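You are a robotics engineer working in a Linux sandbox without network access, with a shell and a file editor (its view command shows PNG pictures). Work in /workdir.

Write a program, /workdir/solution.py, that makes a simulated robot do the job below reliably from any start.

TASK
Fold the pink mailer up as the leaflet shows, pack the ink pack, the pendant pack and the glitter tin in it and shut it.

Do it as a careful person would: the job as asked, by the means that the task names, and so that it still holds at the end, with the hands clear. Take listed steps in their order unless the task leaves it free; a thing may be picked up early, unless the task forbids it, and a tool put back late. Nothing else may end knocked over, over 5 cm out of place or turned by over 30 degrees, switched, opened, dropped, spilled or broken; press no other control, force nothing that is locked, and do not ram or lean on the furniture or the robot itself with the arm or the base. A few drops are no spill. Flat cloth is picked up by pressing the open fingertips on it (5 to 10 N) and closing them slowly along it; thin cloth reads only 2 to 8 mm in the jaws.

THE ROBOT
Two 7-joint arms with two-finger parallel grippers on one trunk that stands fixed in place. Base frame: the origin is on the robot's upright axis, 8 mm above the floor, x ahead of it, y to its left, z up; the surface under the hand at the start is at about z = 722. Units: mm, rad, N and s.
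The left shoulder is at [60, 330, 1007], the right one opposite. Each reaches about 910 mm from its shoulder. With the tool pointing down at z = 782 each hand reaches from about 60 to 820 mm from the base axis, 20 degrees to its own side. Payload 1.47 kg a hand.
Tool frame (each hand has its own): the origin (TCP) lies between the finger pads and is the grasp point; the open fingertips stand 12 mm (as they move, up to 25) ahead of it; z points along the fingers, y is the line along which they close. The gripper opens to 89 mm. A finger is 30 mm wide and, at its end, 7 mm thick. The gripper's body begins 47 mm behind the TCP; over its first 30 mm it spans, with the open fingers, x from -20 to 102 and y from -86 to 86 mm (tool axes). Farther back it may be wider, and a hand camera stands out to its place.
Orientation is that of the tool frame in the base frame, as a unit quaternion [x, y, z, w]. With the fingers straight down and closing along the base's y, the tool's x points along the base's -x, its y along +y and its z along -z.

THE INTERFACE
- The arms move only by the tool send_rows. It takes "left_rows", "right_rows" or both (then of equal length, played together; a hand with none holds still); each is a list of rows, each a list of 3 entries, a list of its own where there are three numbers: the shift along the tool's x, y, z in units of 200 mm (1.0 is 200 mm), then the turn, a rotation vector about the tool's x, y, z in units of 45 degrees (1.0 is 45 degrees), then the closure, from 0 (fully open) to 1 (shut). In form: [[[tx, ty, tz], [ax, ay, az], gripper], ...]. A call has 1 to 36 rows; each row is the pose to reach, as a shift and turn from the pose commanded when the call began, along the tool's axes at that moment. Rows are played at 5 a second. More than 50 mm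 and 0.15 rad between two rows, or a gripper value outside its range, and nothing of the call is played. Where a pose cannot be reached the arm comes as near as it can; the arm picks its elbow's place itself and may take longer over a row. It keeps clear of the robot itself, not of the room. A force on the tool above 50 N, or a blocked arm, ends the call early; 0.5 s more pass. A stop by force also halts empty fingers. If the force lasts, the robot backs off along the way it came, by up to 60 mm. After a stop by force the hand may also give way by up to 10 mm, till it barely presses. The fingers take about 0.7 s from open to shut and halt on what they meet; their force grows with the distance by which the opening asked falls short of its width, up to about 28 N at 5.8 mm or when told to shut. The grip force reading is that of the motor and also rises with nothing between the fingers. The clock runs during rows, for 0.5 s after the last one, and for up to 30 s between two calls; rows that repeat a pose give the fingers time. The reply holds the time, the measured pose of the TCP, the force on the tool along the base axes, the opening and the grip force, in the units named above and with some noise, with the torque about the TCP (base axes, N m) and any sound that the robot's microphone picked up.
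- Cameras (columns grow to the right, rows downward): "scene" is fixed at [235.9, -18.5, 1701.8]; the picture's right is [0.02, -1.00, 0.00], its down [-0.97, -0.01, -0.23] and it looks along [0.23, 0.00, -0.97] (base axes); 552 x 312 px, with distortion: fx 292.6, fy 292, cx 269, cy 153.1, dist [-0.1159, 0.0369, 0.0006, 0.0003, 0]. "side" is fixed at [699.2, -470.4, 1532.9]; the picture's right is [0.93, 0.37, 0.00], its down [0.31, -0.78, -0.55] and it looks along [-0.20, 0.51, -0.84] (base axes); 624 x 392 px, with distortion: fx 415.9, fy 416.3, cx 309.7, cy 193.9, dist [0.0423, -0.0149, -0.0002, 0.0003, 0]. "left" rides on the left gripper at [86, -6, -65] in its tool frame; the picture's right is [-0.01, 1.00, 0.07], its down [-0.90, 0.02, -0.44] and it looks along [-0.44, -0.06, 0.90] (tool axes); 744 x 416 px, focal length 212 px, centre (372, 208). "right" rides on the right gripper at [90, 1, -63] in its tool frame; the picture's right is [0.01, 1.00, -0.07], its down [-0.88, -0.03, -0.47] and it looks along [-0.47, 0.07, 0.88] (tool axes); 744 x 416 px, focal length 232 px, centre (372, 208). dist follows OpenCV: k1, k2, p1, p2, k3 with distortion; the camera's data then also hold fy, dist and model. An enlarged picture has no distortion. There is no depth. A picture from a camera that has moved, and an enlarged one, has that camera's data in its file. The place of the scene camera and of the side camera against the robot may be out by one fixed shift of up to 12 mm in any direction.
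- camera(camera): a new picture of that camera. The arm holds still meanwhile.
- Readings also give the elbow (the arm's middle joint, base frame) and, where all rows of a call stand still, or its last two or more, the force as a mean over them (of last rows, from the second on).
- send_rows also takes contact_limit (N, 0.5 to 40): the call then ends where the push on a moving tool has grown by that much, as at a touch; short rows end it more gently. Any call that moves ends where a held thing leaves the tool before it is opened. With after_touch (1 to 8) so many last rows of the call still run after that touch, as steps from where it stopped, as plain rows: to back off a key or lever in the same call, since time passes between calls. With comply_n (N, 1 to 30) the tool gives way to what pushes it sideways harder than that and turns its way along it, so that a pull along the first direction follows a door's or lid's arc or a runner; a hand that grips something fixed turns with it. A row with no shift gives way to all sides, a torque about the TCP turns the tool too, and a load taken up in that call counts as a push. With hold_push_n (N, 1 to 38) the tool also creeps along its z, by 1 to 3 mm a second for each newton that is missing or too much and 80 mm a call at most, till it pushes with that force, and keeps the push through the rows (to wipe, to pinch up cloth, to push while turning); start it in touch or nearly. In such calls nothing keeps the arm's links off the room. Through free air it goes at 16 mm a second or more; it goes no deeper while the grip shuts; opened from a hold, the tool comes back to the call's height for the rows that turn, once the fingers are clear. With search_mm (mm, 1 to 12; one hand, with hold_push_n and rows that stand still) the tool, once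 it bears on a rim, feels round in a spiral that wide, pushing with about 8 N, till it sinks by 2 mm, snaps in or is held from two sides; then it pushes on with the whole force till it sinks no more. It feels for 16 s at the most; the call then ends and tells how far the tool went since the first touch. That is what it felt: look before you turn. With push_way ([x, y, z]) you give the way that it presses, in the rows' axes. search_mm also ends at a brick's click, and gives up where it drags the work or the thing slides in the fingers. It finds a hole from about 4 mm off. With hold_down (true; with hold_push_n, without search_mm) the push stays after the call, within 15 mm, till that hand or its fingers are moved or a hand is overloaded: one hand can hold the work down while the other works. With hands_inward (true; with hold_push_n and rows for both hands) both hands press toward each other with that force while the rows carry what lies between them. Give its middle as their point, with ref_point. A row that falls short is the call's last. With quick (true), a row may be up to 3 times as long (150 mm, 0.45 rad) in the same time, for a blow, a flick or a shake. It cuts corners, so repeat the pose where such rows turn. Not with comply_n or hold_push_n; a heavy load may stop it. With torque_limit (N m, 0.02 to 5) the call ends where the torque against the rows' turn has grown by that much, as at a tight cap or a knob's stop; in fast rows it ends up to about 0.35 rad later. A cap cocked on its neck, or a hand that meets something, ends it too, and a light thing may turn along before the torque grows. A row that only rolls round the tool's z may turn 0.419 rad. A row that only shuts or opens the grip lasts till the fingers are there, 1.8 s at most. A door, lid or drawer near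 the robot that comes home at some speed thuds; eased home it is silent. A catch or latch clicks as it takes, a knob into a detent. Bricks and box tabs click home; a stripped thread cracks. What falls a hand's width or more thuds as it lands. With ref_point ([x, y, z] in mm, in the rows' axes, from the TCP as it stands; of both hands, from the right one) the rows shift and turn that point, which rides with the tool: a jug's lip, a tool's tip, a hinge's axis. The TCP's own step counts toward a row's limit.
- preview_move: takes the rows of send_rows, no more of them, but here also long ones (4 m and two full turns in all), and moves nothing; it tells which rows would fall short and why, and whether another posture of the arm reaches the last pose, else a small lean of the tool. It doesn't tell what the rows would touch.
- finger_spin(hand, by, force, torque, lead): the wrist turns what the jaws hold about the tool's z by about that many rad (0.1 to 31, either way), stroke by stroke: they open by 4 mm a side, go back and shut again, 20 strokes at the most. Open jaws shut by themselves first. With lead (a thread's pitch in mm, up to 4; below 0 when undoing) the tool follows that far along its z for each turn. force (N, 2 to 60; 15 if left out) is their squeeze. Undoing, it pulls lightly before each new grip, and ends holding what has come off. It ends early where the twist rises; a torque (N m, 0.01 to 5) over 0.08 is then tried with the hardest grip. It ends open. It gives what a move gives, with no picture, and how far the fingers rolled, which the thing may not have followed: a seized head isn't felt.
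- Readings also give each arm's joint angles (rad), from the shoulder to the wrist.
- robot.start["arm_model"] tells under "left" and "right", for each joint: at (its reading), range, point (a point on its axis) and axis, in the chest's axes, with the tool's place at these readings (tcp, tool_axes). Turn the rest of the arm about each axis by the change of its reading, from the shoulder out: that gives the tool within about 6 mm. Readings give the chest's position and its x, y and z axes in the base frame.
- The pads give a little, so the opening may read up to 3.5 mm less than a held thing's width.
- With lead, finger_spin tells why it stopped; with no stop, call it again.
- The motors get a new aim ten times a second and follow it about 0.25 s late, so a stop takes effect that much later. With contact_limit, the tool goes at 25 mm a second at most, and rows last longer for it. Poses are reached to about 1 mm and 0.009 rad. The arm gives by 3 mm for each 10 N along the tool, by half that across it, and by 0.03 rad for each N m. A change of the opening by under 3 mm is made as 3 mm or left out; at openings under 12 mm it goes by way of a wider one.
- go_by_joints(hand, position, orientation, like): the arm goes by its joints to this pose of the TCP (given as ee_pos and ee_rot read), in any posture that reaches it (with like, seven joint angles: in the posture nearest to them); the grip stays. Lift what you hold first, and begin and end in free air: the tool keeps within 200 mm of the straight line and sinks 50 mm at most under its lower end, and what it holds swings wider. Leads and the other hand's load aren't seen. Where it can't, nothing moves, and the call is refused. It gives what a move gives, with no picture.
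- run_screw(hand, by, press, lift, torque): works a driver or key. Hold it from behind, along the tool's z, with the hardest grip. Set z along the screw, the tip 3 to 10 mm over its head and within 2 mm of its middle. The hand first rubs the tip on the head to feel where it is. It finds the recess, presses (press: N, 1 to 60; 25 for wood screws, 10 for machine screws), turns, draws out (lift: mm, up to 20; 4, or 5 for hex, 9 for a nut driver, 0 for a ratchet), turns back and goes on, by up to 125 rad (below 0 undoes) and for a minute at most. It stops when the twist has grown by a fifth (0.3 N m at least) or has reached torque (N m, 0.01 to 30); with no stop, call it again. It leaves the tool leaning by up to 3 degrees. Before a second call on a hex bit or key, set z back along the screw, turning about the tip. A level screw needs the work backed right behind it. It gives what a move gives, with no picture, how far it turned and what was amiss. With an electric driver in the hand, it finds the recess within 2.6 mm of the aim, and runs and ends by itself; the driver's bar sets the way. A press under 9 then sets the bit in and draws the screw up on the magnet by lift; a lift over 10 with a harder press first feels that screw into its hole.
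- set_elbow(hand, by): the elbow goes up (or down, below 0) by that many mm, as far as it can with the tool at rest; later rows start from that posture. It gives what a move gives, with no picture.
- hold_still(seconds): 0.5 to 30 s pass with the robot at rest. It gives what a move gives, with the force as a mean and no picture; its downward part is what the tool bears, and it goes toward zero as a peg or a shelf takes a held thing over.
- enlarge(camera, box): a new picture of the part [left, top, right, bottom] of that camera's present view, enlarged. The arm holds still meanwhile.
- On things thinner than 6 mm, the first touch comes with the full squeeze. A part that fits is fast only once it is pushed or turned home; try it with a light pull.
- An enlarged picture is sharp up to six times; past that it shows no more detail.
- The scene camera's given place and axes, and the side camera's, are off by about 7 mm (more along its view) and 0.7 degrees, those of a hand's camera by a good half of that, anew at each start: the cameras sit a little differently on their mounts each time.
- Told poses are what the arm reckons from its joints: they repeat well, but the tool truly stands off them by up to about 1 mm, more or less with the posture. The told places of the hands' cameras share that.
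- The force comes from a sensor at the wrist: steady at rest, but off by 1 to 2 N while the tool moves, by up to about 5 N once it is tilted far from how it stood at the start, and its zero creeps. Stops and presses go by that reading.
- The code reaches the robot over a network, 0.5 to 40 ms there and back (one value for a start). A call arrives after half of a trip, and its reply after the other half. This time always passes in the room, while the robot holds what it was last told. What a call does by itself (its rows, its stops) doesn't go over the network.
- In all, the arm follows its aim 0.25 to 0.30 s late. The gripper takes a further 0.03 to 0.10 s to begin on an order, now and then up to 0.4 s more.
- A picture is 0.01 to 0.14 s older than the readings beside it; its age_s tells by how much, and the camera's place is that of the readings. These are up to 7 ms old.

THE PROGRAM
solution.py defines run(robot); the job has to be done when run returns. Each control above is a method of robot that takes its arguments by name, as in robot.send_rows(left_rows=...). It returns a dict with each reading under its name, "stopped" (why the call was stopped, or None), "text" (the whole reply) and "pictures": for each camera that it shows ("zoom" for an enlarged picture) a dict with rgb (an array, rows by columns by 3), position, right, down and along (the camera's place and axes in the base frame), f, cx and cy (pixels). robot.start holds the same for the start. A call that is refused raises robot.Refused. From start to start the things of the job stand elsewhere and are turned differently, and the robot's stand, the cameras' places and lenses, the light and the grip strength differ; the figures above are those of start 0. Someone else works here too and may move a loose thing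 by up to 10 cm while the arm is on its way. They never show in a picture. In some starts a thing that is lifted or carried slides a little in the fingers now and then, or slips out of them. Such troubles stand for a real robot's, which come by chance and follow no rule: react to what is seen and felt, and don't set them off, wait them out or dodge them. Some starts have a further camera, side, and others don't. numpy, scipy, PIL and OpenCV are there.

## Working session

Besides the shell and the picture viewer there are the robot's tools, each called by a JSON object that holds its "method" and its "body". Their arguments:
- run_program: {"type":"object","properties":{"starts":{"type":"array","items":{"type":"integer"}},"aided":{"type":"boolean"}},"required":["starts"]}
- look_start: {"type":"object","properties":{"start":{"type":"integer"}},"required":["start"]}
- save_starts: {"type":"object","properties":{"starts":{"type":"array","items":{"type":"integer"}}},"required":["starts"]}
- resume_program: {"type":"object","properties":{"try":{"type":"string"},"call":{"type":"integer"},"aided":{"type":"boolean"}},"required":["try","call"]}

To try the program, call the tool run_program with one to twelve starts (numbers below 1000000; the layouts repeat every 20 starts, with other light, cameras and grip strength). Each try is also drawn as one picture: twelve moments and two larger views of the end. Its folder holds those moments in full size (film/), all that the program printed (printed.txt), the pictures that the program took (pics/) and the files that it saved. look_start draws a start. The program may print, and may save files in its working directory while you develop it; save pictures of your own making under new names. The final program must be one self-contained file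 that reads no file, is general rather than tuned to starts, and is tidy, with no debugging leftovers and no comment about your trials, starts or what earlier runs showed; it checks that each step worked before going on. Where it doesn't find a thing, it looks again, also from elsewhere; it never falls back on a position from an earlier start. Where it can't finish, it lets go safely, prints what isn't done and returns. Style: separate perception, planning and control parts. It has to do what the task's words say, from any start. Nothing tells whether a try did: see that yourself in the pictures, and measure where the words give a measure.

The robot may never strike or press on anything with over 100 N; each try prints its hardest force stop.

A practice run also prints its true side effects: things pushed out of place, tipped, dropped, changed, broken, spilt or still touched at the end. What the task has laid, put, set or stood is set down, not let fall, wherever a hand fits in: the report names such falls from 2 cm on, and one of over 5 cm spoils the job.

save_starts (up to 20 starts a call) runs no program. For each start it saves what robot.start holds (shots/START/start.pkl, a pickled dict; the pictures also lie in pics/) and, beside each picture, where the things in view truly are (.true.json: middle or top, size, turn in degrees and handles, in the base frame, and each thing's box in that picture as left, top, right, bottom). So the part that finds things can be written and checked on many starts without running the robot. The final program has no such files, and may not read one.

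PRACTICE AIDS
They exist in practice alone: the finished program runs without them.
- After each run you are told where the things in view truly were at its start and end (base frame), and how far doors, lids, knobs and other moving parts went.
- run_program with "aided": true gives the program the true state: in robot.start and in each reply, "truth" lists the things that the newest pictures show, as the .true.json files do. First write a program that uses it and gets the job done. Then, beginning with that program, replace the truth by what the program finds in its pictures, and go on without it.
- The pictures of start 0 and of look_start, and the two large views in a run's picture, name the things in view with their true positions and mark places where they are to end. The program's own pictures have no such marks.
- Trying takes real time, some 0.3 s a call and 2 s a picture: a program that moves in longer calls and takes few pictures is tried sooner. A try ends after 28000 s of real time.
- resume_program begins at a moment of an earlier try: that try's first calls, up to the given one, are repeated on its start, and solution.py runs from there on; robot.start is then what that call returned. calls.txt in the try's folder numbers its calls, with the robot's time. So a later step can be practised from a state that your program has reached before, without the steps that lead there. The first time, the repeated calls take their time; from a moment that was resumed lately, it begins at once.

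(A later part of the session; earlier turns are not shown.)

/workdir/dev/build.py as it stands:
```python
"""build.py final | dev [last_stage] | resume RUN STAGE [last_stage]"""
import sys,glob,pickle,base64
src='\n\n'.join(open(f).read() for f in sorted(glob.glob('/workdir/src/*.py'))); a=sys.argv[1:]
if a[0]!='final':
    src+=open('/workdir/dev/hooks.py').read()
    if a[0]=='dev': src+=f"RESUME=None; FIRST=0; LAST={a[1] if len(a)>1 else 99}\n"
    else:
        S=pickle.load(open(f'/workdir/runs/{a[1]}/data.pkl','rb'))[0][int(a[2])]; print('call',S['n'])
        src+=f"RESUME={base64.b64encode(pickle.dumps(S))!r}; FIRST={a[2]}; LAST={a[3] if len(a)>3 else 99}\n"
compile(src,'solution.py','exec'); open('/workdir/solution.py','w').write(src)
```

{"method": "run_program", "body": {"starts": [318,319,300,301,302,303,304,305]}}

```text
start 318: the program ran to its end; ended at 576 s after 430 calls; force stops 0; side effects: none; picture: runs/057_start318/film.png
truly, at the start (base frame, mm): pink mailer middle [420.0, 79.0, 729.0], turned -125.0 degrees; ink pack middle [449.0, -224.0, 736.0], turned 21.0 degrees; pink mailer inside top [424.0, 76.0, 730.0], turned -125.0 degrees; pendant pack middle [739.0, 175.0, 735.0], turned -66.0 degrees; glitter tin middle [655.0, 209.0, 736.0], turned 89.0 degrees; pink mailer left wall top middle [525.0, 231.0, 729.0], turned to 0.0 degrees (shut 90.0, open 0.0); pink mailer left outer wall middle [504.0, 200.0, 729.0], turned to 0.0 degrees (shut 90.0, open 0.0); pink mailer left front ear middle [415.0, 255.0, 729.0], turned to -0.0 degrees (shut 90.0, open 0.0); pink mailer left inner wall middle [546.0, 261.0, 729.0], turned to 0.0 degrees (shut 90.0, open 0.0); pink mailer right back ear middle [425.0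, -98.0, 729.0], turned to 0.0 degrees (shut 90.0, open 0.0); pink mailer right lid wing middle [522.0, -146.0, 729.0], turned to 0.0 degrees (shut 90.0, open 0.0); pink mailer left back ear middle [587.0, 137.0, 729.0], turned to 0.0 degrees (shut 90.0, open 0.0); pink mailer right wall top middle [316.0, -74.0, 729.0], turned to 0.0 degrees (shut 90.0, open 0.0); pink mailer right outer wall middle [337.0, -43.0, 729.0], turned to 0.0 degrees (shut 90.0, open 0.0); pink mailer right inner wall middle [295.0, -104.0, 729.0], turned to 0.0 degrees (shut 90.0, open 0.0); pink mailer front wall middle [334.0, 138.0, 729.0], turned to 0.0 degrees (shut 90.0, open 0.0)
truly, at the end (base frame, mm): pink mailer middle [455.0, 70.0, 729.0], turned -94.0 degrees; ink pack middle [445.0, 33.0, 739.0], turned -4.0 degrees; pink mailer inside top [459.0, 70.0, 730.0], turned -94.0 degrees; pendant pack middle [487.0, 98.0, 738.0], turned -4.0 degrees; glitter tin middle [430.0, 106.0, 739.0], turned 145.0 degrees; pink mailer right wall top middle [447.0, -40.0, 797.0], turned to 87.8 degrees (shut 90.0, open 0.0); pink mailer left wall top middle [463.0, 180.0, 797.0], turned to 92.1 degrees (shut 90.0, open 0.0); pink mailer left outer wall middle [463.0, 183.0, 763.0], turned to 89.6 degrees (shut 90.0, open 0.0); pink mailer right outer wall middle [447.0, -43.0, 763.0], turned to 89.6 degrees (shut 90.0, open 0.0); pink mailer right front ear middle [407.0, -37.0, 762.0], turned to 89.6 degrees (shut 90.0, open 0.0); pink mailer left front ear middle [423.0, 183.0, 762.0], turned to 89.6 degrees (shut 90.0, open 0.0); pink mailer left inner wall middle [463.0, 176.0, 763.0], turned to 87.3 degrees (shut 90.0, open 0.0); pink mailer left lid wing middle [461.0, 168.0, 769.0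], turned to 98.4 degrees (shut 90.0, open 0.0); pink mailer right inner wall middle [447.0, -36.0, 764.0], turned to 91.6 degrees (shut 90.0, open 0.0); pink mailer right lid wing middle [447.0, -27.0, 769.0], turned to 99.3 degrees (shut 90.0, open 0.0); pink mailer left back ear middle [501.0, 177.0, 761.0], turned to 89.6 degrees (shut 90.0, open 0.0)
truly, parts that move: pink mailer left wall top turns from 90 (shut) to 0 (open) degrees: 0 at the start, -0.4 to 98.1 on the way, 92.1 at the end; pink mailer left outer wall turns from 90 (shut) to 0 (open) degrees: 0 at the start, -0.1 to 90.4 on the way, 89.6 at the end; pink mailer left front ear turns from 90 (shut) to 0 (open) degrees: -0 at the start, -7.6 to 172 on the way, 89.6 at the end; pink mailer left inner wall turns from 90 (shut) to 0 (open) degrees: 0 at the start, 0 to 109.4 on the way, 87.3 at the end; pink mailer right back ear turns from 90 (shut) to 0 (open) degrees: 0 at the start, -11.9 to 163.3 on the way, 89.6 at the end; pink mailer right lid wing turns from 90 (shut) to 0 (open) degrees: 0 at the start, 0 to 167.6 on the way, 99.3 at the end; pink mailer left back ear turns from 90 (shut) to 0 (open) degrees: 0 at the start, -11.9 to 164.3 on the way, 89.6 at the end; pink mailer right wall top turns from 90 (shut) to 0 (open) degrees: 0 at the start, 0 to 88.7 on the way, 87.8 at the end
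The mailer is folded, packed and shut.

start 319: the program ran to its end; ended at 540 s after 416 calls; force stops 0; side effects: none; picture: runs/057_start319/film.png
truly, at the start (base frame, mm): pink mailer middle [446.0, -35.0, 736.0], turned -88.0 degrees; ink pack middle [499.0, -387.0, 743.0], turned 1.0 degrees; pink mailer inside top [450.0, -34.0, 738.0], turned -88.0 degrees; pendant pack middle [751.0, 112.0, 743.0], turned 158.0 degrees; glitter tin middle [629.0, 166.0, 743.0], turned -111.0 degrees; pink mailer right wall top middle [451.0, -219.0, 736.0], turned to 0.0 degrees (shut 90.0, open 0.0); pink mailer right inner wall middle [452.0, -256.0, 736.0], turned to 0.0 degrees (shut 90.0, open 0.0); pink mailer right outer wall middle [450.0, -182.0, 736.0], turned to 0.0 degrees (shut 90.0, open 0.0); pink mailer right front ear middle [346.0, -180.0, 736.0], turned to -0.0 degrees (shut 90.0, open 0.0); pink mailer left inner wall middle [439.0, 187.0, 736.0], turned to 0.0 degrees (shut 90.0, open 0.0); pink mailer left wall top middle [441.0, 150.0, 736.0], turned to 0.0 degrees (shut 90.0, open 0.0); pink mailer right back ear middle [554.0, -174.0, 736.0], turned to 0.0 degrees (shut 90.0, open 0.0); pink mailer left outer wall middle [442.0, 113.0, 736.0], turned to 0.0 degrees (shut 90.0, open 0.0); pink mailer left front ear middle [338.0, 105.0, 736.0], turned to -0.0 degrees (shut 90.0, open 0.0); pink mailer front wall middle [341.0, -38.0, 736.0], turned to 0.0 degrees (shut 90.0, open 0.0); pink mailer left back ear middle [546.0, 111.0, 736.0], turned to 0.0 degrees (shut 90.0, open 0.0)
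truly, at the end (base frame, mm): pink mailer middle [462.0, -35.0, 736.0], turned -86.0 degrees; ink pack middle [455.0, -70.0, 746.0], turned 4.0 degrees; pink mailer inside top [466.0, -35.0, 738.0], turned -86.0 degrees; pendant pack middle [487.0, 1.0, 746.0], turned -177.0 degrees; glitter tin middle [430.0, 0.0, 746.0], turned -47.0 degrees; pink mailer right wall top middle [469.0, -145.0, 804.0], turned to 92.2 degrees (shut 90.0, open 0.0); pink mailer left wall top middle [455.0, 75.0, 804.0], turned to 88.9 degrees (shut 90.0, open 0.0); pink mailer right outer wall middle [469.0, -148.0, 771.0], turned to 89.6 degrees (shut 90.0, open 0.0); pink mailer right front ear middle [430.0, -147.0, 770.0], turned to 89.6 degrees (shut 90.0, open 0.0); pink mailer right inner wall middle [469.0, -141.0, 771.0], turned to 87.2 degrees (shut 90.0, open 0.0); pink mailer right lid wing middle [468.0, -134.0, 776.0], turned to 96.5 degrees (shut 90.0, open 0.0); pink mailer left outer wall middle [455.0, 78.0, 771.0], turned to 89.6 degrees (shut 90.0, open 0.0); pink mailer left front ear middle [416.0, 72.0, 770.0], turned to 89.6 degrees (shut 90.0, open 0.0); pink mailer right back ear middle [507.0, -142.0, 769.0], turned to 89.6 degrees (shut 90.0, open 0.0); pink mailer left lid wing middle [455.0, 64.0, 776.0], turned to 95.5 degrees (shut 90.0, open 0.0); pink mailer left inner wall middle [455.0, 71.0, 771.0], turned to 90.5 degrees (shut 90.0, open 0.0)
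truly, parts that move: pink mailer right wall top turns from 90 (shut) to 0 (open) degrees: 0 at the start, -0.2 to 92.2 on the way, 92.2 at the end; pink mailer right inner wall turns from 90 (shut) to 0 (open) degrees: 0 at the start, 0 to 108.5 on the way, 87.2 at the end; pink mailer right outer wall turns from 90 (shut) to 0 (open) degrees: 0 at the start, -0.1 to 90.4 on the way, 89.6 at the end; pink mailer right front ear turns from 90 (shut) to 0 (open) degrees: -0 at the start, -12 to 169.7 on the way, 89.6 at the end; pink mailer left inner wall turns from 90 (shut) to 0 (open) degrees: 0 at the start, 0 to 107 on the way, 90.5 at the end; pink mailer left wall top turns from 90 (shut) to 0 (open) degrees: 0 at the start, 0 to 90.8 on the way, 88.9 at the end; pink mailer right back ear turns from 90 (shut) to 0 (open) degrees: 0 at the start, -9.6 to 165.7 on the way, 89.6 at the end; pink mailer left outer wall turns from 90 (shut) to 0 (open) degrees: 0 at the start, 0 to 90.4 on the way, 89.6 at the end
The mailer is folded, packed and shut.

start 300: the program ran to its end; ended at 595 s after 450 calls; force stops 0; side effects: none; picture: runs/057_start300/film.png
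truly, at the start (base frame, mm): pink mailer middle [375.0, 10.0, 723.0], turned -101.0 degrees; ink pack middle [628.0, -260.0, 730.0], turned 4.0 degrees; pink mailer inside top [379.0, 9.0, 725.0], turned -101.0 degrees; pendant pack middle [686.0, 146.0, 730.0], turned -130.0 degrees; glitter tin middle [639.0, 240.0, 730.0], turned 141.0 degrees; pink mailer left outer wall middle [402.0, 155.0, 723.0], turned to 0.0 degrees (shut 90.0, open 0.0); pink mailer left wall top middle [408.0, 191.0, 723.0], turned to 0.0 degrees (shut 90.0, open 0.0); pink mailer right back ear middle [451.0, -150.0, 723.0], turned to 0.0 degrees (shut 90.0, open 0.0); pink mailer left inner wall middle [415.0, 227.0, 723.0], turned to 0.0 degrees (shut 90.0, open 0.0); pink mailer left back ear middle [503.0, 130.0, 723.0], turned to 0.0 degrees (shut 90.0, open 0.0); pink mailer right outer wall middle [348.0, -135.0, 723.0], turned to 0.0 degrees (shut 90.0, open 0.0); pink mailer right wall top middle [341.0, -172.0, 723.0], turned to 0.0 degrees (shut 90.0, open 0.0); pink mailer left front ear middle [298.0, 169.0, 723.0], turned to -0.0 degrees (shut 90.0, open 0.0); pink mailer right lid wing middle [559.0, -155.0, 723.0], turned to 0.0 degrees (shut 90.0, open 0.0); pink mailer right inner wall middle [334.0, -208.0, 723.0], turned to 0.0 degrees (shut 90.0, open 0.0); pink mailer back wall middle [478.0, -10.0, 723.0], turned to -0.0 degrees (shut 90.0, open 0.0)
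truly, at the end (base frame, mm): pink mailer middle [430.0, 3.0, 723.0], turned -94.0 degrees; ink pack middle [422.0, -34.0, 733.0], turned -3.0 degrees; pink mailer inside top [434.0, 3.0, 725.0], turned -94.0 degrees; pendant pack middle [462.0, 34.0, 733.0], turned -93.0 degrees; glitter tin middle [402.0, 40.0, 733.0], turned -147.0 degrees; pink mailer left wall top middle [438.0, 113.0, 791.0], turned to 90.4 degrees (shut 90.0, open 0.0); pink mailer right wall top middle [422.0, -107.0, 791.0], turned to 88.6 degrees (shut 90.0, open 0.0); pink mailer left outer wall middle [438.0, 116.0, 757.0], turned to 89.6 degrees (shut 90.0, open 0.0); pink mailer left front ear middle [398.0, 116.0, 756.0], turned to 89.6 degrees (shut 90.0, open 0.0); pink mailer right outer wall middle [422.0, -110.0, 757.0], turned to 89.6 degrees (shut 90.0, open 0.0); pink mailer left inner wall middle [437.0, 109.0, 758.0], turned to 89.0 degrees (shut 90.0, open 0.0); pink mailer right front ear middle [383.0, -104.0, 756.0], turned to 89.6 degrees (shut 90.0, open 0.0); pink mailer left lid wing middle [436.0, 102.0, 763.0], turned to 97.4 degrees (shut 90.0, open 0.0); pink mailer right inner wall middle [423.0, -103.0, 758.0], turned to 90.8 degrees (shut 90.0, open 0.0); pink mailer right lid wing middle [423.0, -94.0, 763.0], turned to 99.1 degrees (shut 90.0, open 0.0); pink mailer left back ear middle [476.0, 110.0, 755.0], turned to 89.6 degrees (shut 90.0, open 0.0)
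truly, parts that move: pink mailer left outer wall turns from 90 (shut) to 0 (open) degrees: 0 at the start, 0 to 90.4 on the way, 89.6 at the end; pink mailer left wall top turns from 90 (shut) to 0 (open) degrees: 0 at the start, -0.2 to 91.4 on the way, 90.4 at the end; pink mailer right back ear turns from 90 (shut) to 0 (open) degrees: 0 at the start, -10.2 to 161.9 on the way, 89.6 at the end; pink mailer left inner wall turns from 90 (shut) to 0 (open) degrees: 0 at the start, 0 to 108.4 on the way, 89 at the end; pink mailer left back ear turns from 90 (shut) to 0 (open) degrees: 0 at the start, -10.2 to 166.9 on the way, 89.6 at the end; pink mailer right outer wall turns from 90 (shut) to 0 (open) degrees: 0 at the start, 0 to 90.4 on the way, 89.6 at the end; pink mailer right wall top turns from 90 (shut) to 0 (open) degrees: 0 at the start, 0 to 90.5 on the way, 88.6 at the end; pink mailer left front ear turns from 90 (shut) to 0 (open) degrees: -0 at the start, -14.8 to 169.9 on the way, 89.6 at the end
The mailer is folded, packed and shut.

start 301: the program ran to its end; ended at 118 s after 90 calls; force stops 0; side effects: none; picture: runs/057_start301/film.png
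truly, at the start (base frame, mm): pink mailer middle [401.0, -6.0, 729.0], turned -96.0 degrees; ink pack middle [584.0, -274.0, 737.0], turned 99.0 degrees; pink mailer inside top [405.0, -6.0, 731.0], turned -96.0 degrees; pendant pack middle [732.0, 191.0, 736.0], turned 12.0 degrees; glitter tin middle [573.0, 238.0, 736.0], turned -98.0 degrees; pink mailer right back ear middle [489.0, -159.0, 729.0], turned to 0.0 degrees (shut 90.0, open 0.0); pink mailer right lid wing middle [597.0, -156.0, 729.0], turned to 0.0 degrees (shut 90.0, open 0.0); pink mailer right outer wall middle [385.0, -153.0, 729.0], turned to 0.0 degrees (shut 90.0, open 0.0); pink mailer right wall top middle [381.0, -190.0, 729.0], turned to 0.0 degrees (shut 90.0, open 0.0); pink mailer back wall middle [506.0, -17.0, 729.0], turned to -0.0 degrees (shut 90.0, open 0.0); pink mailer lid middle [609.0, -28.0, 729.0], turned to -0.0 degrees (shut 90.0, open 0.0); pink mailer right inner wall middle [377.0, -226.0, 729.0], turned to 0.0 degrees (shut 90.0, open 0.0); pink mailer left inner wall middle [424.0, 214.0, 729.0], turned to 0.0 degrees (shut 90.0, open 0.0); pink mailer left wall top middle [420.0, 178.0, 729.0], turned to 0.0 degrees (shut 90.0, open 0.0); pink mailer left outer wall middle [417.0, 141.0, 729.0], turned to 0.0 degrees (shut 90.0, open 0.0); pink mailer tuck flap middle [709.0, -39.0, 729.0], turned to -0.0 degrees (shut 90.0, open 0.0)
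truly, at the end (base frame, mm): pink mailer middle [395.0, -8.0, 730.0], turned -96.0 degrees; ink pack middle [584.0, -274.0, 737.0], turned 99.0 degrees; pink mailer inside top [399.0, -8.0, 731.0], turned -96.0 degrees; pendant pack middle [732.0, 191.0, 736.0], turned 12.0 degrees; glitter tin middle [573.0, 238.0, 736.0], turned -98.0 degrees; pink mailer left front ear middle [326.0, 143.0, 759.0], turned to -2.9 degrees (shut 90.0, open 0.0); pink mailer front wall middle [311.0, 2.0, 761.0], turned to 68.4 degrees (shut 90.0, open 0.0); pink mailer left outer wall middle [411.0, 139.0, 730.0], turned to 0.0 degrees (shut 90.0, open 0.0); pink mailer left wall top middle [416.0, 176.0, 730.0], turned to -0.0 degrees (shut 90.0, open 0.0); pink mailer left inner wall middle [420.0, 212.0, 730.0], turned to -0.0 degrees (shut 90.0, open 0.0); pink mailer left back ear middle [514.0, 122.0, 730.0], turned to 0.0 degrees (shut 90.0, open 0.0); pink mailer back wall middle [500.0, -20.0, 730.0], turned to -0.0 degrees (shut 90.0, open 0.0); pink mailer right front ear middle [294.0, -140.0, 759.0], turned to -2.9 degrees (shut 90.0, open 0.0); pink mailer right outer wall middle [378.0, -154.0, 730.0], turned to 0.0 degrees (shut 90.0, open 0.0); pink mailer right inner wall middle [370.0, -228.0, 730.0], turned to -0.0 degrees (shut 90.0, open 0.0); pink mailer left lid wing middle [619.0, 95.0, 730.0], turned to 0.0 degrees (shut 90.0, open 0.0)
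truly, parts that move: pink mailer right back ear turns from 90 (shut) to 0 (open) degrees: 0 at the start, 0 to 0.1 on the way, 0.1 at the end; pink mailer right lid wing turns from 90 (shut) to 0 (open) degrees: 0 at the start, 0 to 0.1 on the way, 0.1 at the end; pink mailer right outer wall turns from 90 (shut) to 0 (open) degrees: 0 at the start, 0 to 0.1 on the way, 0 at the end; pink mailer right wall top turns from 90 (shut) to 0 (open) degrees: 0 at the start, 0 to 0 on the way, -0 at the end; pink mailer back wall turns from 90 (shut) to 0 (open) degrees: -0 at the start, -0 to -0 on the way, -0 at the end; pink mailer lid turns from 90 (shut) to 0 (open) degrees: -0 at the start, -0 to 0.1 on the way, 0 at the end; pink mailer right inner wall turns from 90 (shut) to 0 (open) degrees: 0 at the start, 0 to 0 on the way, -0 at the end; pink mailer left inner wall turns from 90 (shut) to 0 (open) degrees: 0 at the start, 0 to 0 on the way, -0 at the end
Stopped while creasing the back wall: the back wall does not take a crease.
Not done: creasing the back wall, raising the back wall, folding the ears in, raising the side walls, locking the first side wall, locking the second side wall, packing the things, bending the flap and the wings, shutting the lid

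start 302: the program ran to its end; ended at 578 s after 426 calls; force stops 0; side effects: none; picture: runs/057_start302/film.png
truly, at the start (base frame, mm): pink mailer middle [429.0, -29.0, 737.0], turned -86.0 degrees; ink pack middle [585.0, -262.0, 744.0], turned 98.0 degrees; pink mailer inside top [433.0, -29.0, 739.0], turned -86.0 degrees; pendant pack middle [714.0, 229.0, 745.0], turned 152.0 degrees; glitter tin middle [590.0, 226.0, 744.0], turned -133.0 degrees; pink mailer right outer wall middle [440.0, -176.0, 737.0], turned to 0.0 degrees (shut 90.0, open 0.0); pink mailer left inner wall middle [413.0, 192.0, 737.0], turned to 0.0 degrees (shut 90.0, open 0.0); pink mailer left wall top middle [415.0, 155.0, 737.0], turned to 0.0 degrees (shut 90.0, open 0.0); pink mailer left outer wall middle [418.0, 118.0, 737.0], turned to 0.0 degrees (shut 90.0, open 0.0); pink mailer right wall top middle [443.0, -213.0, 737.0], turned to 0.0 degrees (shut 90.0, open 0.0); pink mailer right back ear middle [544.0, -163.0, 737.0], turned to 0.0 degrees (shut 90.0, open 0.0); pink mailer right inner wall middle [445.0, -250.0, 737.0], turned to 0.0 degrees (shut 90.0, open 0.0); pink mailer right front ear middle [336.0, -179.0, 737.0], turned to -0.0 degrees (shut 90.0, open 0.0); pink mailer left back ear middle [523.0, 121.0, 737.0], turned to 0.0 degrees (shut 90.0, open 0.0); pink mailer left front ear middle [315.0, 105.0, 737.0], turned to -0.0 degrees (shut 90.0, open 0.0); pink mailer back wall middle [534.0, -21.0, 737.0], turned to -0.0 degrees (shut 90.0, open 0.0)
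truly, at the end (base frame, mm): pink mailer middle [470.0, -22.0, 737.0], turned -86.0 degrees; ink pack middle [469.0, -56.0, 747.0], turned 5.0 degrees; pink mailer inside top [474.0, -22.0, 739.0], turned -86.0 degrees; pendant pack middle [497.0, 15.0, 748.0], turned -176.0 degrees; glitter tin middle [439.0, 14.0, 747.0], turned 50.0 degrees; pink mailer right wall top middle [479.0, -132.0, 805.0], turned to 90.8 degrees (shut 90.0, open 0.0); pink mailer left wall top middle [462.0, 88.0, 805.0], turned to 89.4 degrees (shut 90.0, open 0.0); pink mailer right outer wall middle [479.0, -135.0, 772.0], turned to 89.6 degrees (shut 90.0, open 0.0); pink mailer right front ear middle [439.0, -135.0, 771.0], turned to 89.6 degrees (shut 90.0, open 0.0); pink mailer right inner wall middle [478.0, -128.0, 772.0], turned to 88.6 degrees (shut 90.0, open 0.0); pink mailer right lid wing middle [477.0, -120.0, 778.0], turned to 98.0 degrees (shut 90.0, open 0.0); pink mailer left front ear middle [423.0, 85.0, 771.0], turned to 89.6 degrees (shut 90.0, open 0.0); pink mailer left outer wall middle [462.0, 91.0, 772.0], turned to 89.6 degrees (shut 90.0, open 0.0); pink mailer right back ear middle [517.0, -129.0, 770.0], turned to 89.6 degrees (shut 90.0, open 0.0); pink mailer left lid wing middle [462.0, 77.0, 777.0], turned to 96.9 degrees (shut 90.0, open 0.0); pink mailer left inner wall middle [463.0, 84.0, 772.0], turned to 90.0 degrees (shut 90.0, open 0.0)
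truly, parts that move: pink mailer right outer wall turns from 90 (shut) to 0 (open) degrees: 0 at the start, -0.1 to 90.4 on the way, 89.6 at the end; pink mailer left inner wall turns from 90 (shut) to 0 (open) degrees: 0 at the start, 0 to 108.8 on the way, 90 at the end; pink mailer left wall top turns from 90 (shut) to 0 (open) degrees: 0 at the start, 0 to 91.4 on the way, 89.4 at the end; pink mailer left outer wall turns from 90 (shut) to 0 (open) degrees: 0 at the start, 0 to 90.4 on the way, 89.6 at the end; pink mailer right wall top turns from 90 (shut) to 0 (open) degrees: 0 at the start, -0.2 to 90.8 on the way, 90.8 at the end; pink mailer right back ear turns from 90 (shut) to 0 (open) degrees: 0 at the start, -9.2 to 168.5 on the way, 89.6 at the end; pink mailer right inner wall turns from 90 (shut) to 0 (open) degrees: 0 at the start, 0 to 107.7 on the way, 88.6 at the end; pink mailer right front ear turns from 90 (shut) to 0 (open) degrees: -0 at the start, -12.4 to 167.5 on the way, 89.6 at the end
The mailer is folded, packed and shut.

start 303: the program ran to its end; ended at 563 s after 419 calls; force stops 0; side effects: none; picture: runs/057_start303/film.png
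truly, at the start (base frame, mm): pink mailer middle [425.0, 29.0, 731.0], turned -85.0 degrees; ink pack middle [694.0, -254.0, 738.0], turned 84.0 degrees; pink mailer inside top [429.0, 29.0, 733.0], turned -85.0 degrees; pendant pack middle [714.0, 266.0, 738.0], turned 150.0 degrees; glitter tin middle [537.0, 246.0, 738.0], turned -78.0 degrees; pink mailer right outer wall middle [438.0, -118.0, 731.0], turned to 0.0 degrees (shut 90.0, open 0.0); pink mailer right wall top middle [442.0, -155.0, 731.0], turned to 0.0 degrees (shut 90.0, open 0.0); pink mailer right inner wall middle [445.0, -192.0, 731.0], turned to 0.0 degrees (shut 90.0, open 0.0); pink mailer right back ear middle [542.0, -103.0, 731.0], turned to 0.0 degrees (shut 90.0, open 0.0); pink mailer right front ear middle [334.0, -123.0, 731.0], turned to -0.0 degrees (shut 90.0, open 0.0); pink mailer left wall top middle [407.0, 213.0, 731.0], turned to 0.0 degrees (shut 90.0, open 0.0); pink mailer left inner wall middle [404.0, 250.0, 731.0], turned to 0.0 degrees (shut 90.0, open 0.0); pink mailer left outer wall middle [411.0, 176.0, 731.0], turned to 0.0 degrees (shut 90.0, open 0.0); pink mailer back wall middle [530.0, 39.0, 731.0], turned to -0.0 degrees (shut 90.0, open 0.0); pink mailer left back ear middle [515.0, 181.0, 731.0], turned to 0.0 degrees (shut 90.0, open 0.0); pink mailer left front ear middle [307.0, 161.0, 731.0], turned to -0.0 degrees (shut 90.0, open 0.0)
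truly, at the end (base frame, mm): pink mailer middle [456.0, 37.0, 731.0], turned -86.0 degrees; ink pack middle [452.0, 1.0, 741.0], turned -176.0 degrees; pink mailer inside top [460.0, 37.0, 733.0], turned -86.0 degrees; pendant pack middle [482.0, 74.0, 741.0], turned -176.0 degrees; glitter tin middle [423.0, 72.0, 741.0], turned -15.0 degrees; pink mailer right wall top middle [463.0, -73.0, 799.0], turned to 91.0 degrees (shut 90.0, open 0.0); pink mailer left wall top middle [448.0, 147.0, 799.0], turned to 90.1 degrees (shut 90.0, open 0.0); pink mailer right outer wall middle [463.0, -76.0, 765.0], turned to 89.6 degrees (shut 90.0, open 0.0); pink mailer right front ear middle [423.0, -75.0, 764.0], turned to 89.6 degrees (shut 90.0, open 0.0); pink mailer right inner wall middle [462.0, -69.0, 765.0], turned to 88.4 degrees (shut 90.0, open 0.0); pink mailer right lid wing middle [461.0, -61.0, 771.0], turned to 97.9 degrees (shut 90.0, open 0.0); pink mailer right back ear middle [501.0, -70.0, 763.0], turned to 89.6 degrees (shut 90.0, open 0.0); pink mailer left outer wall middle [448.0, 150.0, 765.0], turned to 89.6 degrees (shut 90.0, open 0.0); pink mailer left front ear middle [409.0, 144.0, 764.0], turned to 89.6 degrees (shut 90.0, open 0.0); pink mailer left inner wall middle [449.0, 143.0, 766.0], turned to 89.3 degrees (shut 90.0, open 0.0); pink mailer left lid wing middle [448.0, 136.0, 771.0], turned to 97.1 degrees (shut 90.0, open 0.0)
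truly, parts that move: pink mailer right outer wall turns from 90 (shut) to 0 (open) degrees: 0 at the start, 0 to 90.4 on the way, 89.6 at the end; pink mailer right wall top turns from 90 (shut) to 0 (open) degrees: 0 at the start, -0.2 to 91.1 on the way, 91 at the end; pink mailer right inner wall turns from 90 (shut) to 0 (open) degrees: 0 at the start, 0 to 109.5 on the way, 88.4 at the end; pink mailer right back ear turns from 90 (shut) to 0 (open) degrees: 0 at the start, -9.4 to 166.6 on the way, 89.6 at the end; pink mailer right front ear turns from 90 (shut) to 0 (open) degrees: -0 at the start, -13.5 to 169.9 on the way, 89.6 at the end; pink mailer left wall top turns from 90 (shut) to 0 (open) degrees: 0 at the start, 0 to 92.2 on the way, 90.1 at the end; pink mailer left inner wall turns from 90 (shut) to 0 (open) degrees: 0 at the start, 0 to 108.9 on the way, 89.3 at the end; pink mailer left outer wall turns from 90 (shut) to 0 (open) degrees: 0 at the start, 0 to 90.4 on the way, 89.6 at the end
The mailer is folded, packed and shut.

start 304: the program ran to its end; ended at 553 s after 420 calls; force stops 0; side effects: none; picture: runs/057_start304/film.png
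truly, at the start (base frame, mm): pink mailer middle [388.0, 39.0, 727.0], turned -99.0 degrees; ink pack middle [688.0, -196.0, 735.0], turned -159.0 degrees; pink mailer inside top [392.0, 39.0, 729.0], turned -99.0 degrees; pendant pack middle [757.0, 174.0, 734.0], turned -101.0 degrees; glitter tin middle [656.0, 224.0, 734.0], turned -130.0 degrees; pink mailer left wall top middle [418.0, 222.0, 727.0], turned to 0.0 degrees (shut 90.0, open 0.0); pink mailer left inner wall middle [424.0, 258.0, 727.0], turned to 0.0 degrees (shut 90.0, open 0.0); pink mailer left outer wall middle [412.0, 185.0, 727.0], turned to 0.0 degrees (shut 90.0, open 0.0); pink mailer left back ear middle [514.0, 163.0, 727.0], turned to 0.0 degrees (shut 90.0, open 0.0); pink mailer left front ear middle [309.0, 197.0, 727.0], turned to -0.0 degrees (shut 90.0, open 0.0); pink mailer right back ear middle [468.0, -118.0, 727.0], turned to 0.0 degrees (shut 90.0, open 0.0); pink mailer left lid wing middle [618.0, 131.0, 727.0], turned to 0.0 degrees (shut 90.0, open 0.0); pink mailer right outer wall middle [365.0, -106.0, 727.0], turned to 0.0 degrees (shut 90.0, open 0.0); pink mailer right wall top middle [359.0, -143.0, 727.0], turned to 0.0 degrees (shut 90.0, open 0.0); pink mailer back wall middle [493.0, 22.0, 727.0], turned to -0.0 degrees (shut 90.0, open 0.0); pink mailer right lid wing middle [576.0, -121.0, 727.0], turned to 0.0 degrees (shut 90.0, open 0.0)
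truly, at the end (base frame, mm): pink mailer middle [425.0, 33.0, 727.0], turned -92.0 degrees; ink pack middle [419.0, -3.0, 738.0], turned 179.0 degrees; pink mailer inside top [429.0, 33.0, 729.0], turned -92.0 degrees; pendant pack middle [457.0, 65.0, 737.0], turned -92.0 degrees; glitter tin middle [398.0, 70.0, 737.0], turned -72.0 degrees; pink mailer left wall top middle [429.0, 143.0, 795.0], turned to 92.3 degrees (shut 90.0, open 0.0); pink mailer right wall top middle [422.0, -77.0, 796.0], turned to 88.1 degrees (shut 90.0, open 0.0); pink mailer left outer wall middle [429.0, 146.0, 762.0], turned to 89.6 degrees (shut 90.0, open 0.0); pink mailer left inner wall middle [429.0, 139.0, 762.0], turned to 87.1 degrees (shut 90.0, open 0.0); pink mailer left lid wing middle [428.0, 131.0, 768.0], turned to 97.5 degrees (shut 90.0, open 0.0); pink mailer left front ear middle [389.0, 144.0, 761.0], turned to 89.6 degrees (shut 90.0, open 0.0); pink mailer right outer wall middle [422.0, -81.0, 762.0], turned to 89.6 degrees (shut 90.0, open 0.0); pink mailer right front ear middle [382.0, -76.0, 761.0], turned to 89.6 degrees (shut 90.0, open 0.0); pink mailer left back ear middle [467.0, 142.0, 760.0], turned to 89.6 degrees (shut 90.0, open 0.0); pink mailer right inner wall middle [422.0, -74.0, 762.0], turned to 91.3 degrees (shut 90.0, open 0.0); pink mailer right lid wing middle [422.0, -65.0, 768.0], turned to 100.0 degrees (shut 90.0, open 0.0)
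truly, parts that move: pink mailer left wall top turns from 90 (shut) to 0 (open) degrees: 0 at the start, -0.2 to 92.4 on the way, 92.3 at the end; pink mailer left inner wall turns from 90 (shut) to 0 (open) degrees: 0 at the start, 0 to 105.7 on the way, 87.1 at the end; pink mailer left outer wall turns from 90 (shut) to 0 (open) degrees: 0 at the start, 0 to 90.4 on the way, 89.6 at the end; pink mailer left back ear turns from 90 (shut) to 0 (open) degrees: 0 at the start, -9.7 to 168 on the way, 89.6 at the end; pink mailer left front ear turns from 90 (shut) to 0 (open) degrees: -0 at the start, -13.6 to 169.6 on the way, 89.6 at the end; pink mailer right back ear turns from 90 (shut) to 0 (open) degrees: 0 at the start, -9.7 to 162.7 on the way, 89.6 at the end; pink mailer left lid wing turns from 90 (shut) to 0 (open) degrees: 0 at the start, -11.6 to 168.7 on the way, 97.5 at the end; pink mailer right outer wall turns from 90 (shut) to 0 (open) degrees: 0 at the start, 0 to 90.4 on the way, 89.6 at the end
The mailer is folded, packed and shut.

start 305: the program ran to its end; ended at 555 s after 414 calls; force stops 0; side effects: none; picture: runs/057_start305/film.png
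truly, at the start (base frame, mm): pink mailer middle [405.0, -71.0, 737.0], turned -91.0 degrees; ink pack middle [552.0, -334.0, 744.0], turned -53.0 degrees; pink mailer inside top [409.0, -71.0, 738.0], turned -91.0 degrees; pendant pack middle [633.0, 235.0, 744.0], turned 128.0 degrees; glitter tin middle [505.0, 194.0, 744.0], turned -177.0 degrees; pink mailer right back ear middle [508.0, -214.0, 737.0], turned to 0.0 degrees (shut 90.0, open 0.0); pink mailer right wall top middle [403.0, -255.0, 737.0], turned to 0.0 degrees (shut 90.0, open 0.0); pink mailer right inner wall middle [403.0, -292.0, 737.0], turned to 0.0 degrees (shut 90.0, open 0.0); pink mailer right outer wall middle [403.0, -218.0, 737.0], turned to 0.0 degrees (shut 90.0, open 0.0); pink mailer right lid wing middle [615.0, -200.0, 737.0], turned to 0.0 degrees (shut 90.0, open 0.0); pink mailer right front ear middle [299.0, -212.0, 737.0], turned to -0.0 degrees (shut 90.0, open 0.0); pink mailer back wall middle [510.0, -72.0, 737.0], turned to -0.0 degrees (shut 90.0, open 0.0); pink mailer left wall top middle [406.0, 114.0, 737.0], turned to 0.0 degrees (shut 90.0, open 0.0); pink mailer left inner wall middle [407.0, 151.0, 737.0], turned to 0.0 degrees (shut 90.0, open 0.0); pink mailer left outer wall middle [406.0, 77.0, 737.0], turned to 0.0 degrees (shut 90.0, open 0.0); pink mailer left back ear middle [510.0, 71.0, 737.0], turned to 0.0 degrees (shut 90.0, open 0.0)
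truly, at the end (base frame, mm): pink mailer middle [441.0, -68.0, 737.0], turned -87.0 degrees; ink pack middle [435.0, -104.0, 747.0], turned -177.0 degrees; pink mailer inside top [445.0, -68.0, 738.0], turned -87.0 degrees; pendant pack middle [471.0, -32.0, 747.0], turned 93.0 degrees; glitter tin middle [411.0, -32.0, 747.0], turned -160.0 degrees; pink mailer right wall top middle [447.0, -178.0, 805.0], turned to 92.7 degrees (shut 90.0, open 0.0); pink mailer left wall top middle [435.0, 42.0, 805.0], turned to 88.3 degrees (shut 90.0, open 0.0); pink mailer right outer wall middle [448.0, -181.0, 771.0], turned to 89.6 degrees (shut 90.0, open 0.0); pink mailer right front ear middle [408.0, -180.0, 770.0], turned to 89.6 degrees (shut 90.0, open 0.0); pink mailer right inner wall middle [447.0, -174.0, 771.0], turned to 86.7 degrees (shut 90.0, open 0.0); pink mailer left outer wall middle [435.0, 45.0, 771.0], turned to 89.6 degrees (shut 90.0, open 0.0); pink mailer right lid wing middle [446.0, -167.0, 777.0], turned to 97.4 degrees (shut 90.0, open 0.0); pink mailer left front ear middle [395.0, 40.0, 770.0], turned to 89.6 degrees (shut 90.0, open 0.0); pink mailer left inner wall middle [435.0, 38.0, 772.0], turned to 91.1 degrees (shut 90.0, open 0.0); pink mailer right back ear middle [486.0, -176.0, 769.0], turned to 89.6 degrees (shut 90.0, open 0.0); pink mailer left lid wing middle [435.0, 29.0, 777.0], turned to 100.8 degrees (shut 90.0, open 0.0)
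truly, parts that move: pink mailer right back ear turns from 90 (shut) to 0 (open) degrees: 0 at the start, -10.2 to 163.3 on the way, 89.6 at the end; pink mailer right wall top turns from 90 (shut) to 0 (open) degrees: 0 at the start, -0.2 to 98.2 on the way, 92.7 at the end; pink mailer right inner wall turns from 90 (shut) to 0 (open) degrees: 0 at the start, 0 to 110 on the way, 86.7 at the end; pink mailer right outer wall turns from 90 (shut) to 0 (open) degrees: 0 at the start, 0 to 90.4 on the way, 89.6 at the end; pink mailer right lid wing turns from 90 (shut) to 0 (open) degrees: 0 at the start, -18.3 to 167.7 on the way, 97.4 at the end; pink mailer right front ear turns from 90 (shut) to 0 (open) degrees: -0 at the start, -12.4 to 170.6 on the way, 89.6 at the end; pink mailer back wall turns from 90 (shut) to 0 (open) degrees: -0 at the start, -0 to 142.7 on the way, 91.1 at the end; pink mailer left wall top turns from 90 (shut) to 0 (open) degrees: 0 at the start, 0 to 89.7 on the way, 88.3 at the end
The mailer is folded, packed and shut.
```

View /workdir/runs/057_start301/film.png

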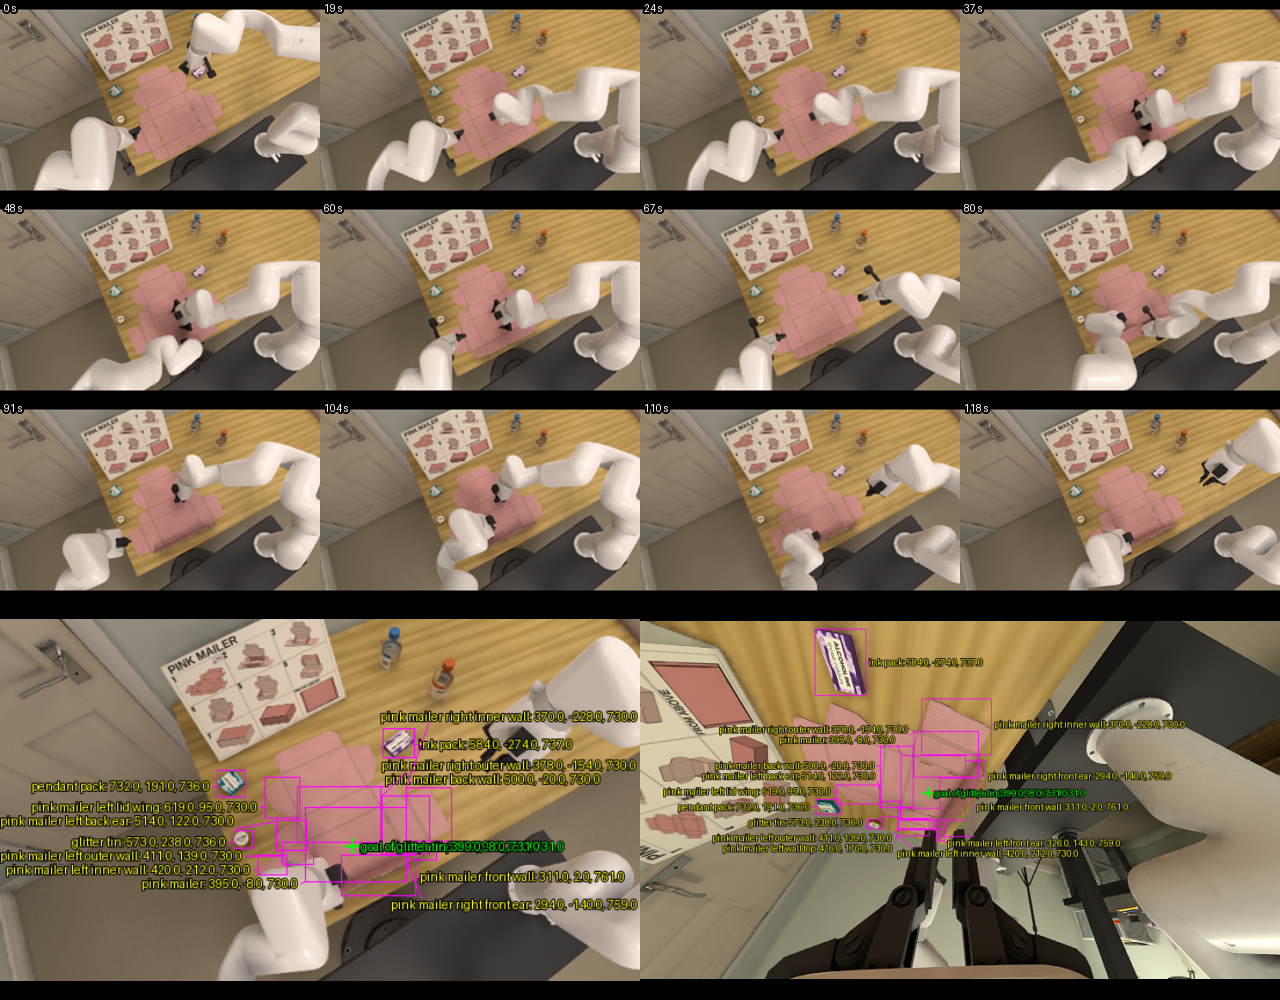

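```bash
cd /workdir; ls runs/057_start301 runs/057_start301/pics runs/057_start301/film | head -90; tail -28 runs/057_start301/calls.txt | cut -c1-260; cat dev/hooks.py
```

```text
runs/057_start301:
calls.txt
film
film.png
pics
printed.txt
solution.py

runs/057_start301/film:
00_0s.png
01_19s.png
02_24s.png
03_37s.png
04_48s.png
05_60s.png
06_67s.png
07_80s.png
08_91s.png
09_104s.png
10_110s.png
11_118s.png

runs/057_start301/pics:
000_left.json
000_left.png
000_right.json
000_right.png
000_scene.json
000_scene.png
000_side.json
000_side.png
001_zoom.json
001_zoom.png
002_zoom.json
002_zoom.png
006_zoom.json
006_zoom.png
008_zoom.json
008_zoom.png
009_zoom.json
009_zoom.png
010_zoom.json
010_zoom.png
012_zoom.json
012_zoom.png
013_zoom.json
013_zoom.png
014_zoom.json
014_zoom.png
015_zoom.json
015_zoom.png
025_zoom.json
025_zoom.png
026_zoom.json
026_zoom.png
027_zoom.json
027_zoom.png
030_zoom.json
030_zoom.png
031_zoom.json
031_zoom.png
032_zoom.json
032_zoom.png
051_zoom.json
051_zoom.png
052_zoom.json
052_zoom.png
053_zoom.json
053_zoom.png
065_zoom.json
065_zoom.png
066_zoom.json
066_zoom.png
067_zoom.json
067_zoom.png
072_zoom.json
072_zoom.png
073_zoom.json
073_zoom.png
074_zoom.json
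074_zoom.png
084_zoom.json
084_zoom.png
085_zoom.json
085_zoom.png
086_zoom.json
086_zoom.png
090_zoom.json
090_zoom.png
091_zoom.json
63 84.3 s send_rows
64 85.5 s send_rows
65 86.6 s send_rows
66 89.0 s send_rows
67 91.2 s send_rows
68 92.3 s send_rows
69 93.5 s send_rows
70 93.5 s enlarge
71 93.5 s enlarge
72 93.5 s enlarge
73 96.0 s send_rows
74 97.6 s send_rows
75 97.6 s enlarge
76 97.6 s enlarge
77 97.6 s enlarge
78 99.7 s send_rows
79 103.5 s send_rows
80 104.7 s send_rows
81 105.4 s send_rows
82 108.3 s send_rows
83 110.5 s send_rows
84 110.5 s enlarge
85 110.5 s enlarge
86 110.5 s enlarge
87 112.0 s send_rows
88 114.2 s send_rows
89 115.4 s send_rows
90 117.5 s send_rows


# ---- dev hooks
import pickle, base64, traceback, time, inspect
LOG=open('log.txt','w'); QLOG=open('q.txt','w')
def log(*a): print(*a,file=LOG,flush=True)
f1=lambda v: ','.join('%.1f'%a for a in v)
f0=lambda v: ','.join('%.0f'%a for a in v)
TRUE={'front wall':'front','back wall':'back','lid':'lid','tuck flap':'flap'}
for _h in HANDS: TRUE|={f'{_h} {a}':f'{_h} {b}' for a,b in(('front ear',)*2,('back ear',)*2,('outer wall','outer'),('wall top','ledge'),('inner wall','inner'),('lid wing','wing'))}
SH={v:''.join(w[0] for w in k.split()).upper() for k,v in TRUE.items()}
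class Spy:
    def __init__(s,robot,n=0,start=None):
        s.r,s.n,s.T,s.Refused,s.D=robot,n,{},robot.Refused,[]; s.start=dict(robot.start); s.P=[]
        if start: s.start['pictures']={c:dict(p,rgb=np.zeros(p['rgb'],np.uint8)) for c,p in start.items()}
    def __getattr__(s,name):
        def call(**k):
            s.n+=1; r=getattr(s.r,name)(**k)
            if 'left_joint angles' in r: print(s.n,where(),*r['left_joint angles'],*r['right_joint angles'],file=QLOG,flush=True)
            if name=='send_rows': s.last=r
            for t in r.get('truth') or []: s.T[t['name'].replace('pink mailer ','')]=t
            return r
        return call
def where():
    return next((f.function for f in inspect.stack(0)[2:] if hasattr(Job,f.function) and f.function not in('both','look','insist')),'')
def _play(self,hands,rows,options,_f=Rig.play):
    try: return _f(self,hands,rows,options)
    finally:
        r=self.robot.last; extra=[l for l in r['text'].split('\n') if not l.startswith(('time_s','left_','right_','chest','stopped in','left joints allow','right joints allow'))]
        st=r['stopped'] or ''; st='TOUCH' if 'as much as was asked' in st else st.replace('the held thing left the tool; the commanded pose is now the measured one','LEFT')[:120]
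        for h,p in zip(hands,rows[-1]):
            e=h.reached.tip-h.to_own(p).tip
            log(f"  #{self.robot.n} {where()} {h.name[0]}",f0(h.reached.tip),*(['e',f1(e)] if abs(e).max()>1.5 else []),'F',f0(h.force),*(['gap',h.reading('finger_gap')] if .5<h.reading('finger_gap')<88 else []),*(['q7=%.0f'%np.degrees(h.reading('joint angles')[6]),'el',f0(h.reading('elbow'))] if abs(h.reading('joint angles')[6])>2.85 else []),*(['oF',f0(h.other.force)] if abs(h.other.force).max()>3 else []),st,' '.join(extra)[:200])
Rig.play=_play
def _view(self,name,points=None,_f=Job.view):
    v=_f(self,name,points); v.n=self.robot.n; return v
Job.view=_view
def report(job,tag):
    T=job.robot.T; m=job.mailer; out=[]
    if 'pink mailer' in T:
        t=T['pink mailer']; out=['err',f1(-m.local(vec(*t['centre']))[:2]),'%.1f'%wrap(m.yaw-t['yaw']-90,180)]
    tr={TRUE[k]:t.get('now') for k,t in T.items() if k in TRUE}
    log(f'#{job.robot.n} LOOK {tag}',f0(m.origin),'%.1f'%m.yaw,*out,*[f"{SH[k]}={b:.0f}"+(f"/{tr[k]:.0f}" if tr.get(k) is not None else '') for k,b in m.bends.items() if k in SH and (k in job.exp or k=='back' and 30<b<85 or abs(b-(b if tr.get(k) is None else tr[k]))>(15 if 'ear' in k or 'ledge' in k else 5.5))])
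def slim(v): return dict(cam=v.camera.name,n=v.n,parts=v.robot_parts,pic=dict(position=v.position,right=v.axes[:,0],down=v.axes[:,1],along=v.axes[:,2],f=v.f,cx=v.centre[0]+.5,cy=v.centre[1]+.5))
def _views(self,expected=None,_f=Job.views):
    self.vs=_f(self,expected); return self.vs
Job.views=_views
mstate=lambda m:(m.origin,m.yaw,dict(m.bends))
def _look(self,expected=None,*a,_f=Job.look,**k):
    self.robot.T.clear(); before=mstate(self.mailer); self.exp=expected or {}
    try: return _f(self,expected,*a,**k)
    finally:
        report(self,where()+' c%.2f'%confidence(self.vs,self.mailer))
        self.robot.D.append(dict(n=self.robot.n,where=where(),before=before,expected=self.exp,after=mstate(self.mailer),views=[slim(v) for v in self.vs],truth=dict(self.robot.T)))
Job.look=_look
def _cal(views,m,hs,_f=calibrate):
    r=_f(views,m,hs); log('  CAL',*['%.2f'%confidence([v],r) for v in views]); return r
calibrate=_cal
def _spot(views,thing,middle,reach,cell,_f=spot_thing):
    view=views[0]; s=_f(views,thing,middle,reach,cell); t=SPY[0].T.get(thing.name)
    SPY[0].P.append(dict(views=[slim(v) for v in views],thing=thing.name,middle=middle,reach=reach,cell=cell,truth=t))
    log(f'  SPOT {view.n} {view.camera.name}{len(views)} {thing.name} {s.score:.2f}',*(['err',f1((s.foot-t['centre'])[:2]),'%.0f'%wrap(s.yaw-t['yaw'],thing.period)] if t else [f0(s.foot)])); return s
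spot_thing=_spot; SPY=[]
def _stages(self,_f=Job.stages):
    def wrapped(i,name,fn):
        def go():
            log(f'== {i} {name} call {self.robot.n} t={self.rig.readings["time_s"]} first={self.first.name}')
            STATES[i]=dict(n=self.robot.n,m=mstate(self.mailer),first=self.first.name,cams={k:dict(vars(c)) for k,c in self.cameras.items()},aims={k:tuple(h.aim) for k,h in self.rig.hands.items()},
                readings={k:v for k,v in self.rig.readings.items() if k not in('pictures','truth','arm_model')},start={c:dict(p,rgb=p['rgb'].shape) for c,p in self.robot.start['pictures'].items()})
            if i>=LAST: raise SystemExit
            try: fn()
            except Exception: log(traceback.format_exc()[-600:]); raise
            if i==0: self.exp={}; report(self,'survey'); log('  ',self.robot.T.get('pink mailer',{}).get('foot_top_z'),*[f1(c.error) for c in self.cameras.values()])
        return name,go
    if RESUME:
        S=RESUME; self.rig.frame=Mailer(*S['m']); self.first=self.rig.hands[S['first']]; self.second=self.first.other
        for k,c in S['cams'].items(): vars(self.cameras[k]).update(c)
        for k,a in S['aims'].items(): self.rig.hands[k].aim=Pose(*a)
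    return [wrapped(i,*s) for i,s in enumerate(_f(self)) if i>=FIRST]
Job.stages=_stages
STATES={}
def run(robot,_f=run):
    global RESUME
    RESUME=RESUME and pickle.loads(base64.b64decode(RESUME))
    spy=Spy(robot,RESUME['n'],RESUME['start']) if RESUME else Spy(robot)
    SPY.append(spy)
    if RESUME: spy.start|=RESUME['readings']
    if RESUME: Rig.__init__=lambda self,robot,_f=Rig.__init__:(_f(self,robot),setattr(self,'readings',dict(robot.start)),robot.start.update({h+'_joint angles':[1,-.3,-.5,2.1,-.2,1.3,-2.6] for h in HANDS}))[0]
    try: _f(spy)
    except SystemExit: pass
    except Exception: log(traceback.format_exc()[-600:])
    pickle.dump(spy.P,open('spots.pkl','wb')); pickle.dump((STATES,spy.D),open('data.pkl','wb'))
```

```bash
cd /workdir; python3 dev/build.py dev 3; cat dev/lg.py
```

```text
"""lg.py RUN[_startS] [from_stage [to_stage]] [-a]: looks and stops (or all lines)"""
import sys,glob
a=[x for x in sys.argv[1:] if x!='-a']; lo=int(a[1]) if len(a)>1 else 0; hi=int(a[2]) if len(a)>2 else 99
for d in sorted(glob.glob(f'/workdir/runs/{a[0]}'+('' if '_' in a[0] else '_*'))):
    print('#####',d[14:]); st=0
    for l in open(d+'/log.txt'):
        l=l.rstrip()
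        if l.startswith('=='): st=int(l.split()[1])
        if l.strip().startswith(('File','~','^','raise','Traceback','return')) or not l: continue
        if lo<=st<=hi and ('-a' in sys.argv or not l.startswith('  #') or any(k in l for k in('reach','heard')) or ('stopped' in l and 'LEFT' not in l)): print(l.strip()[:170])
```

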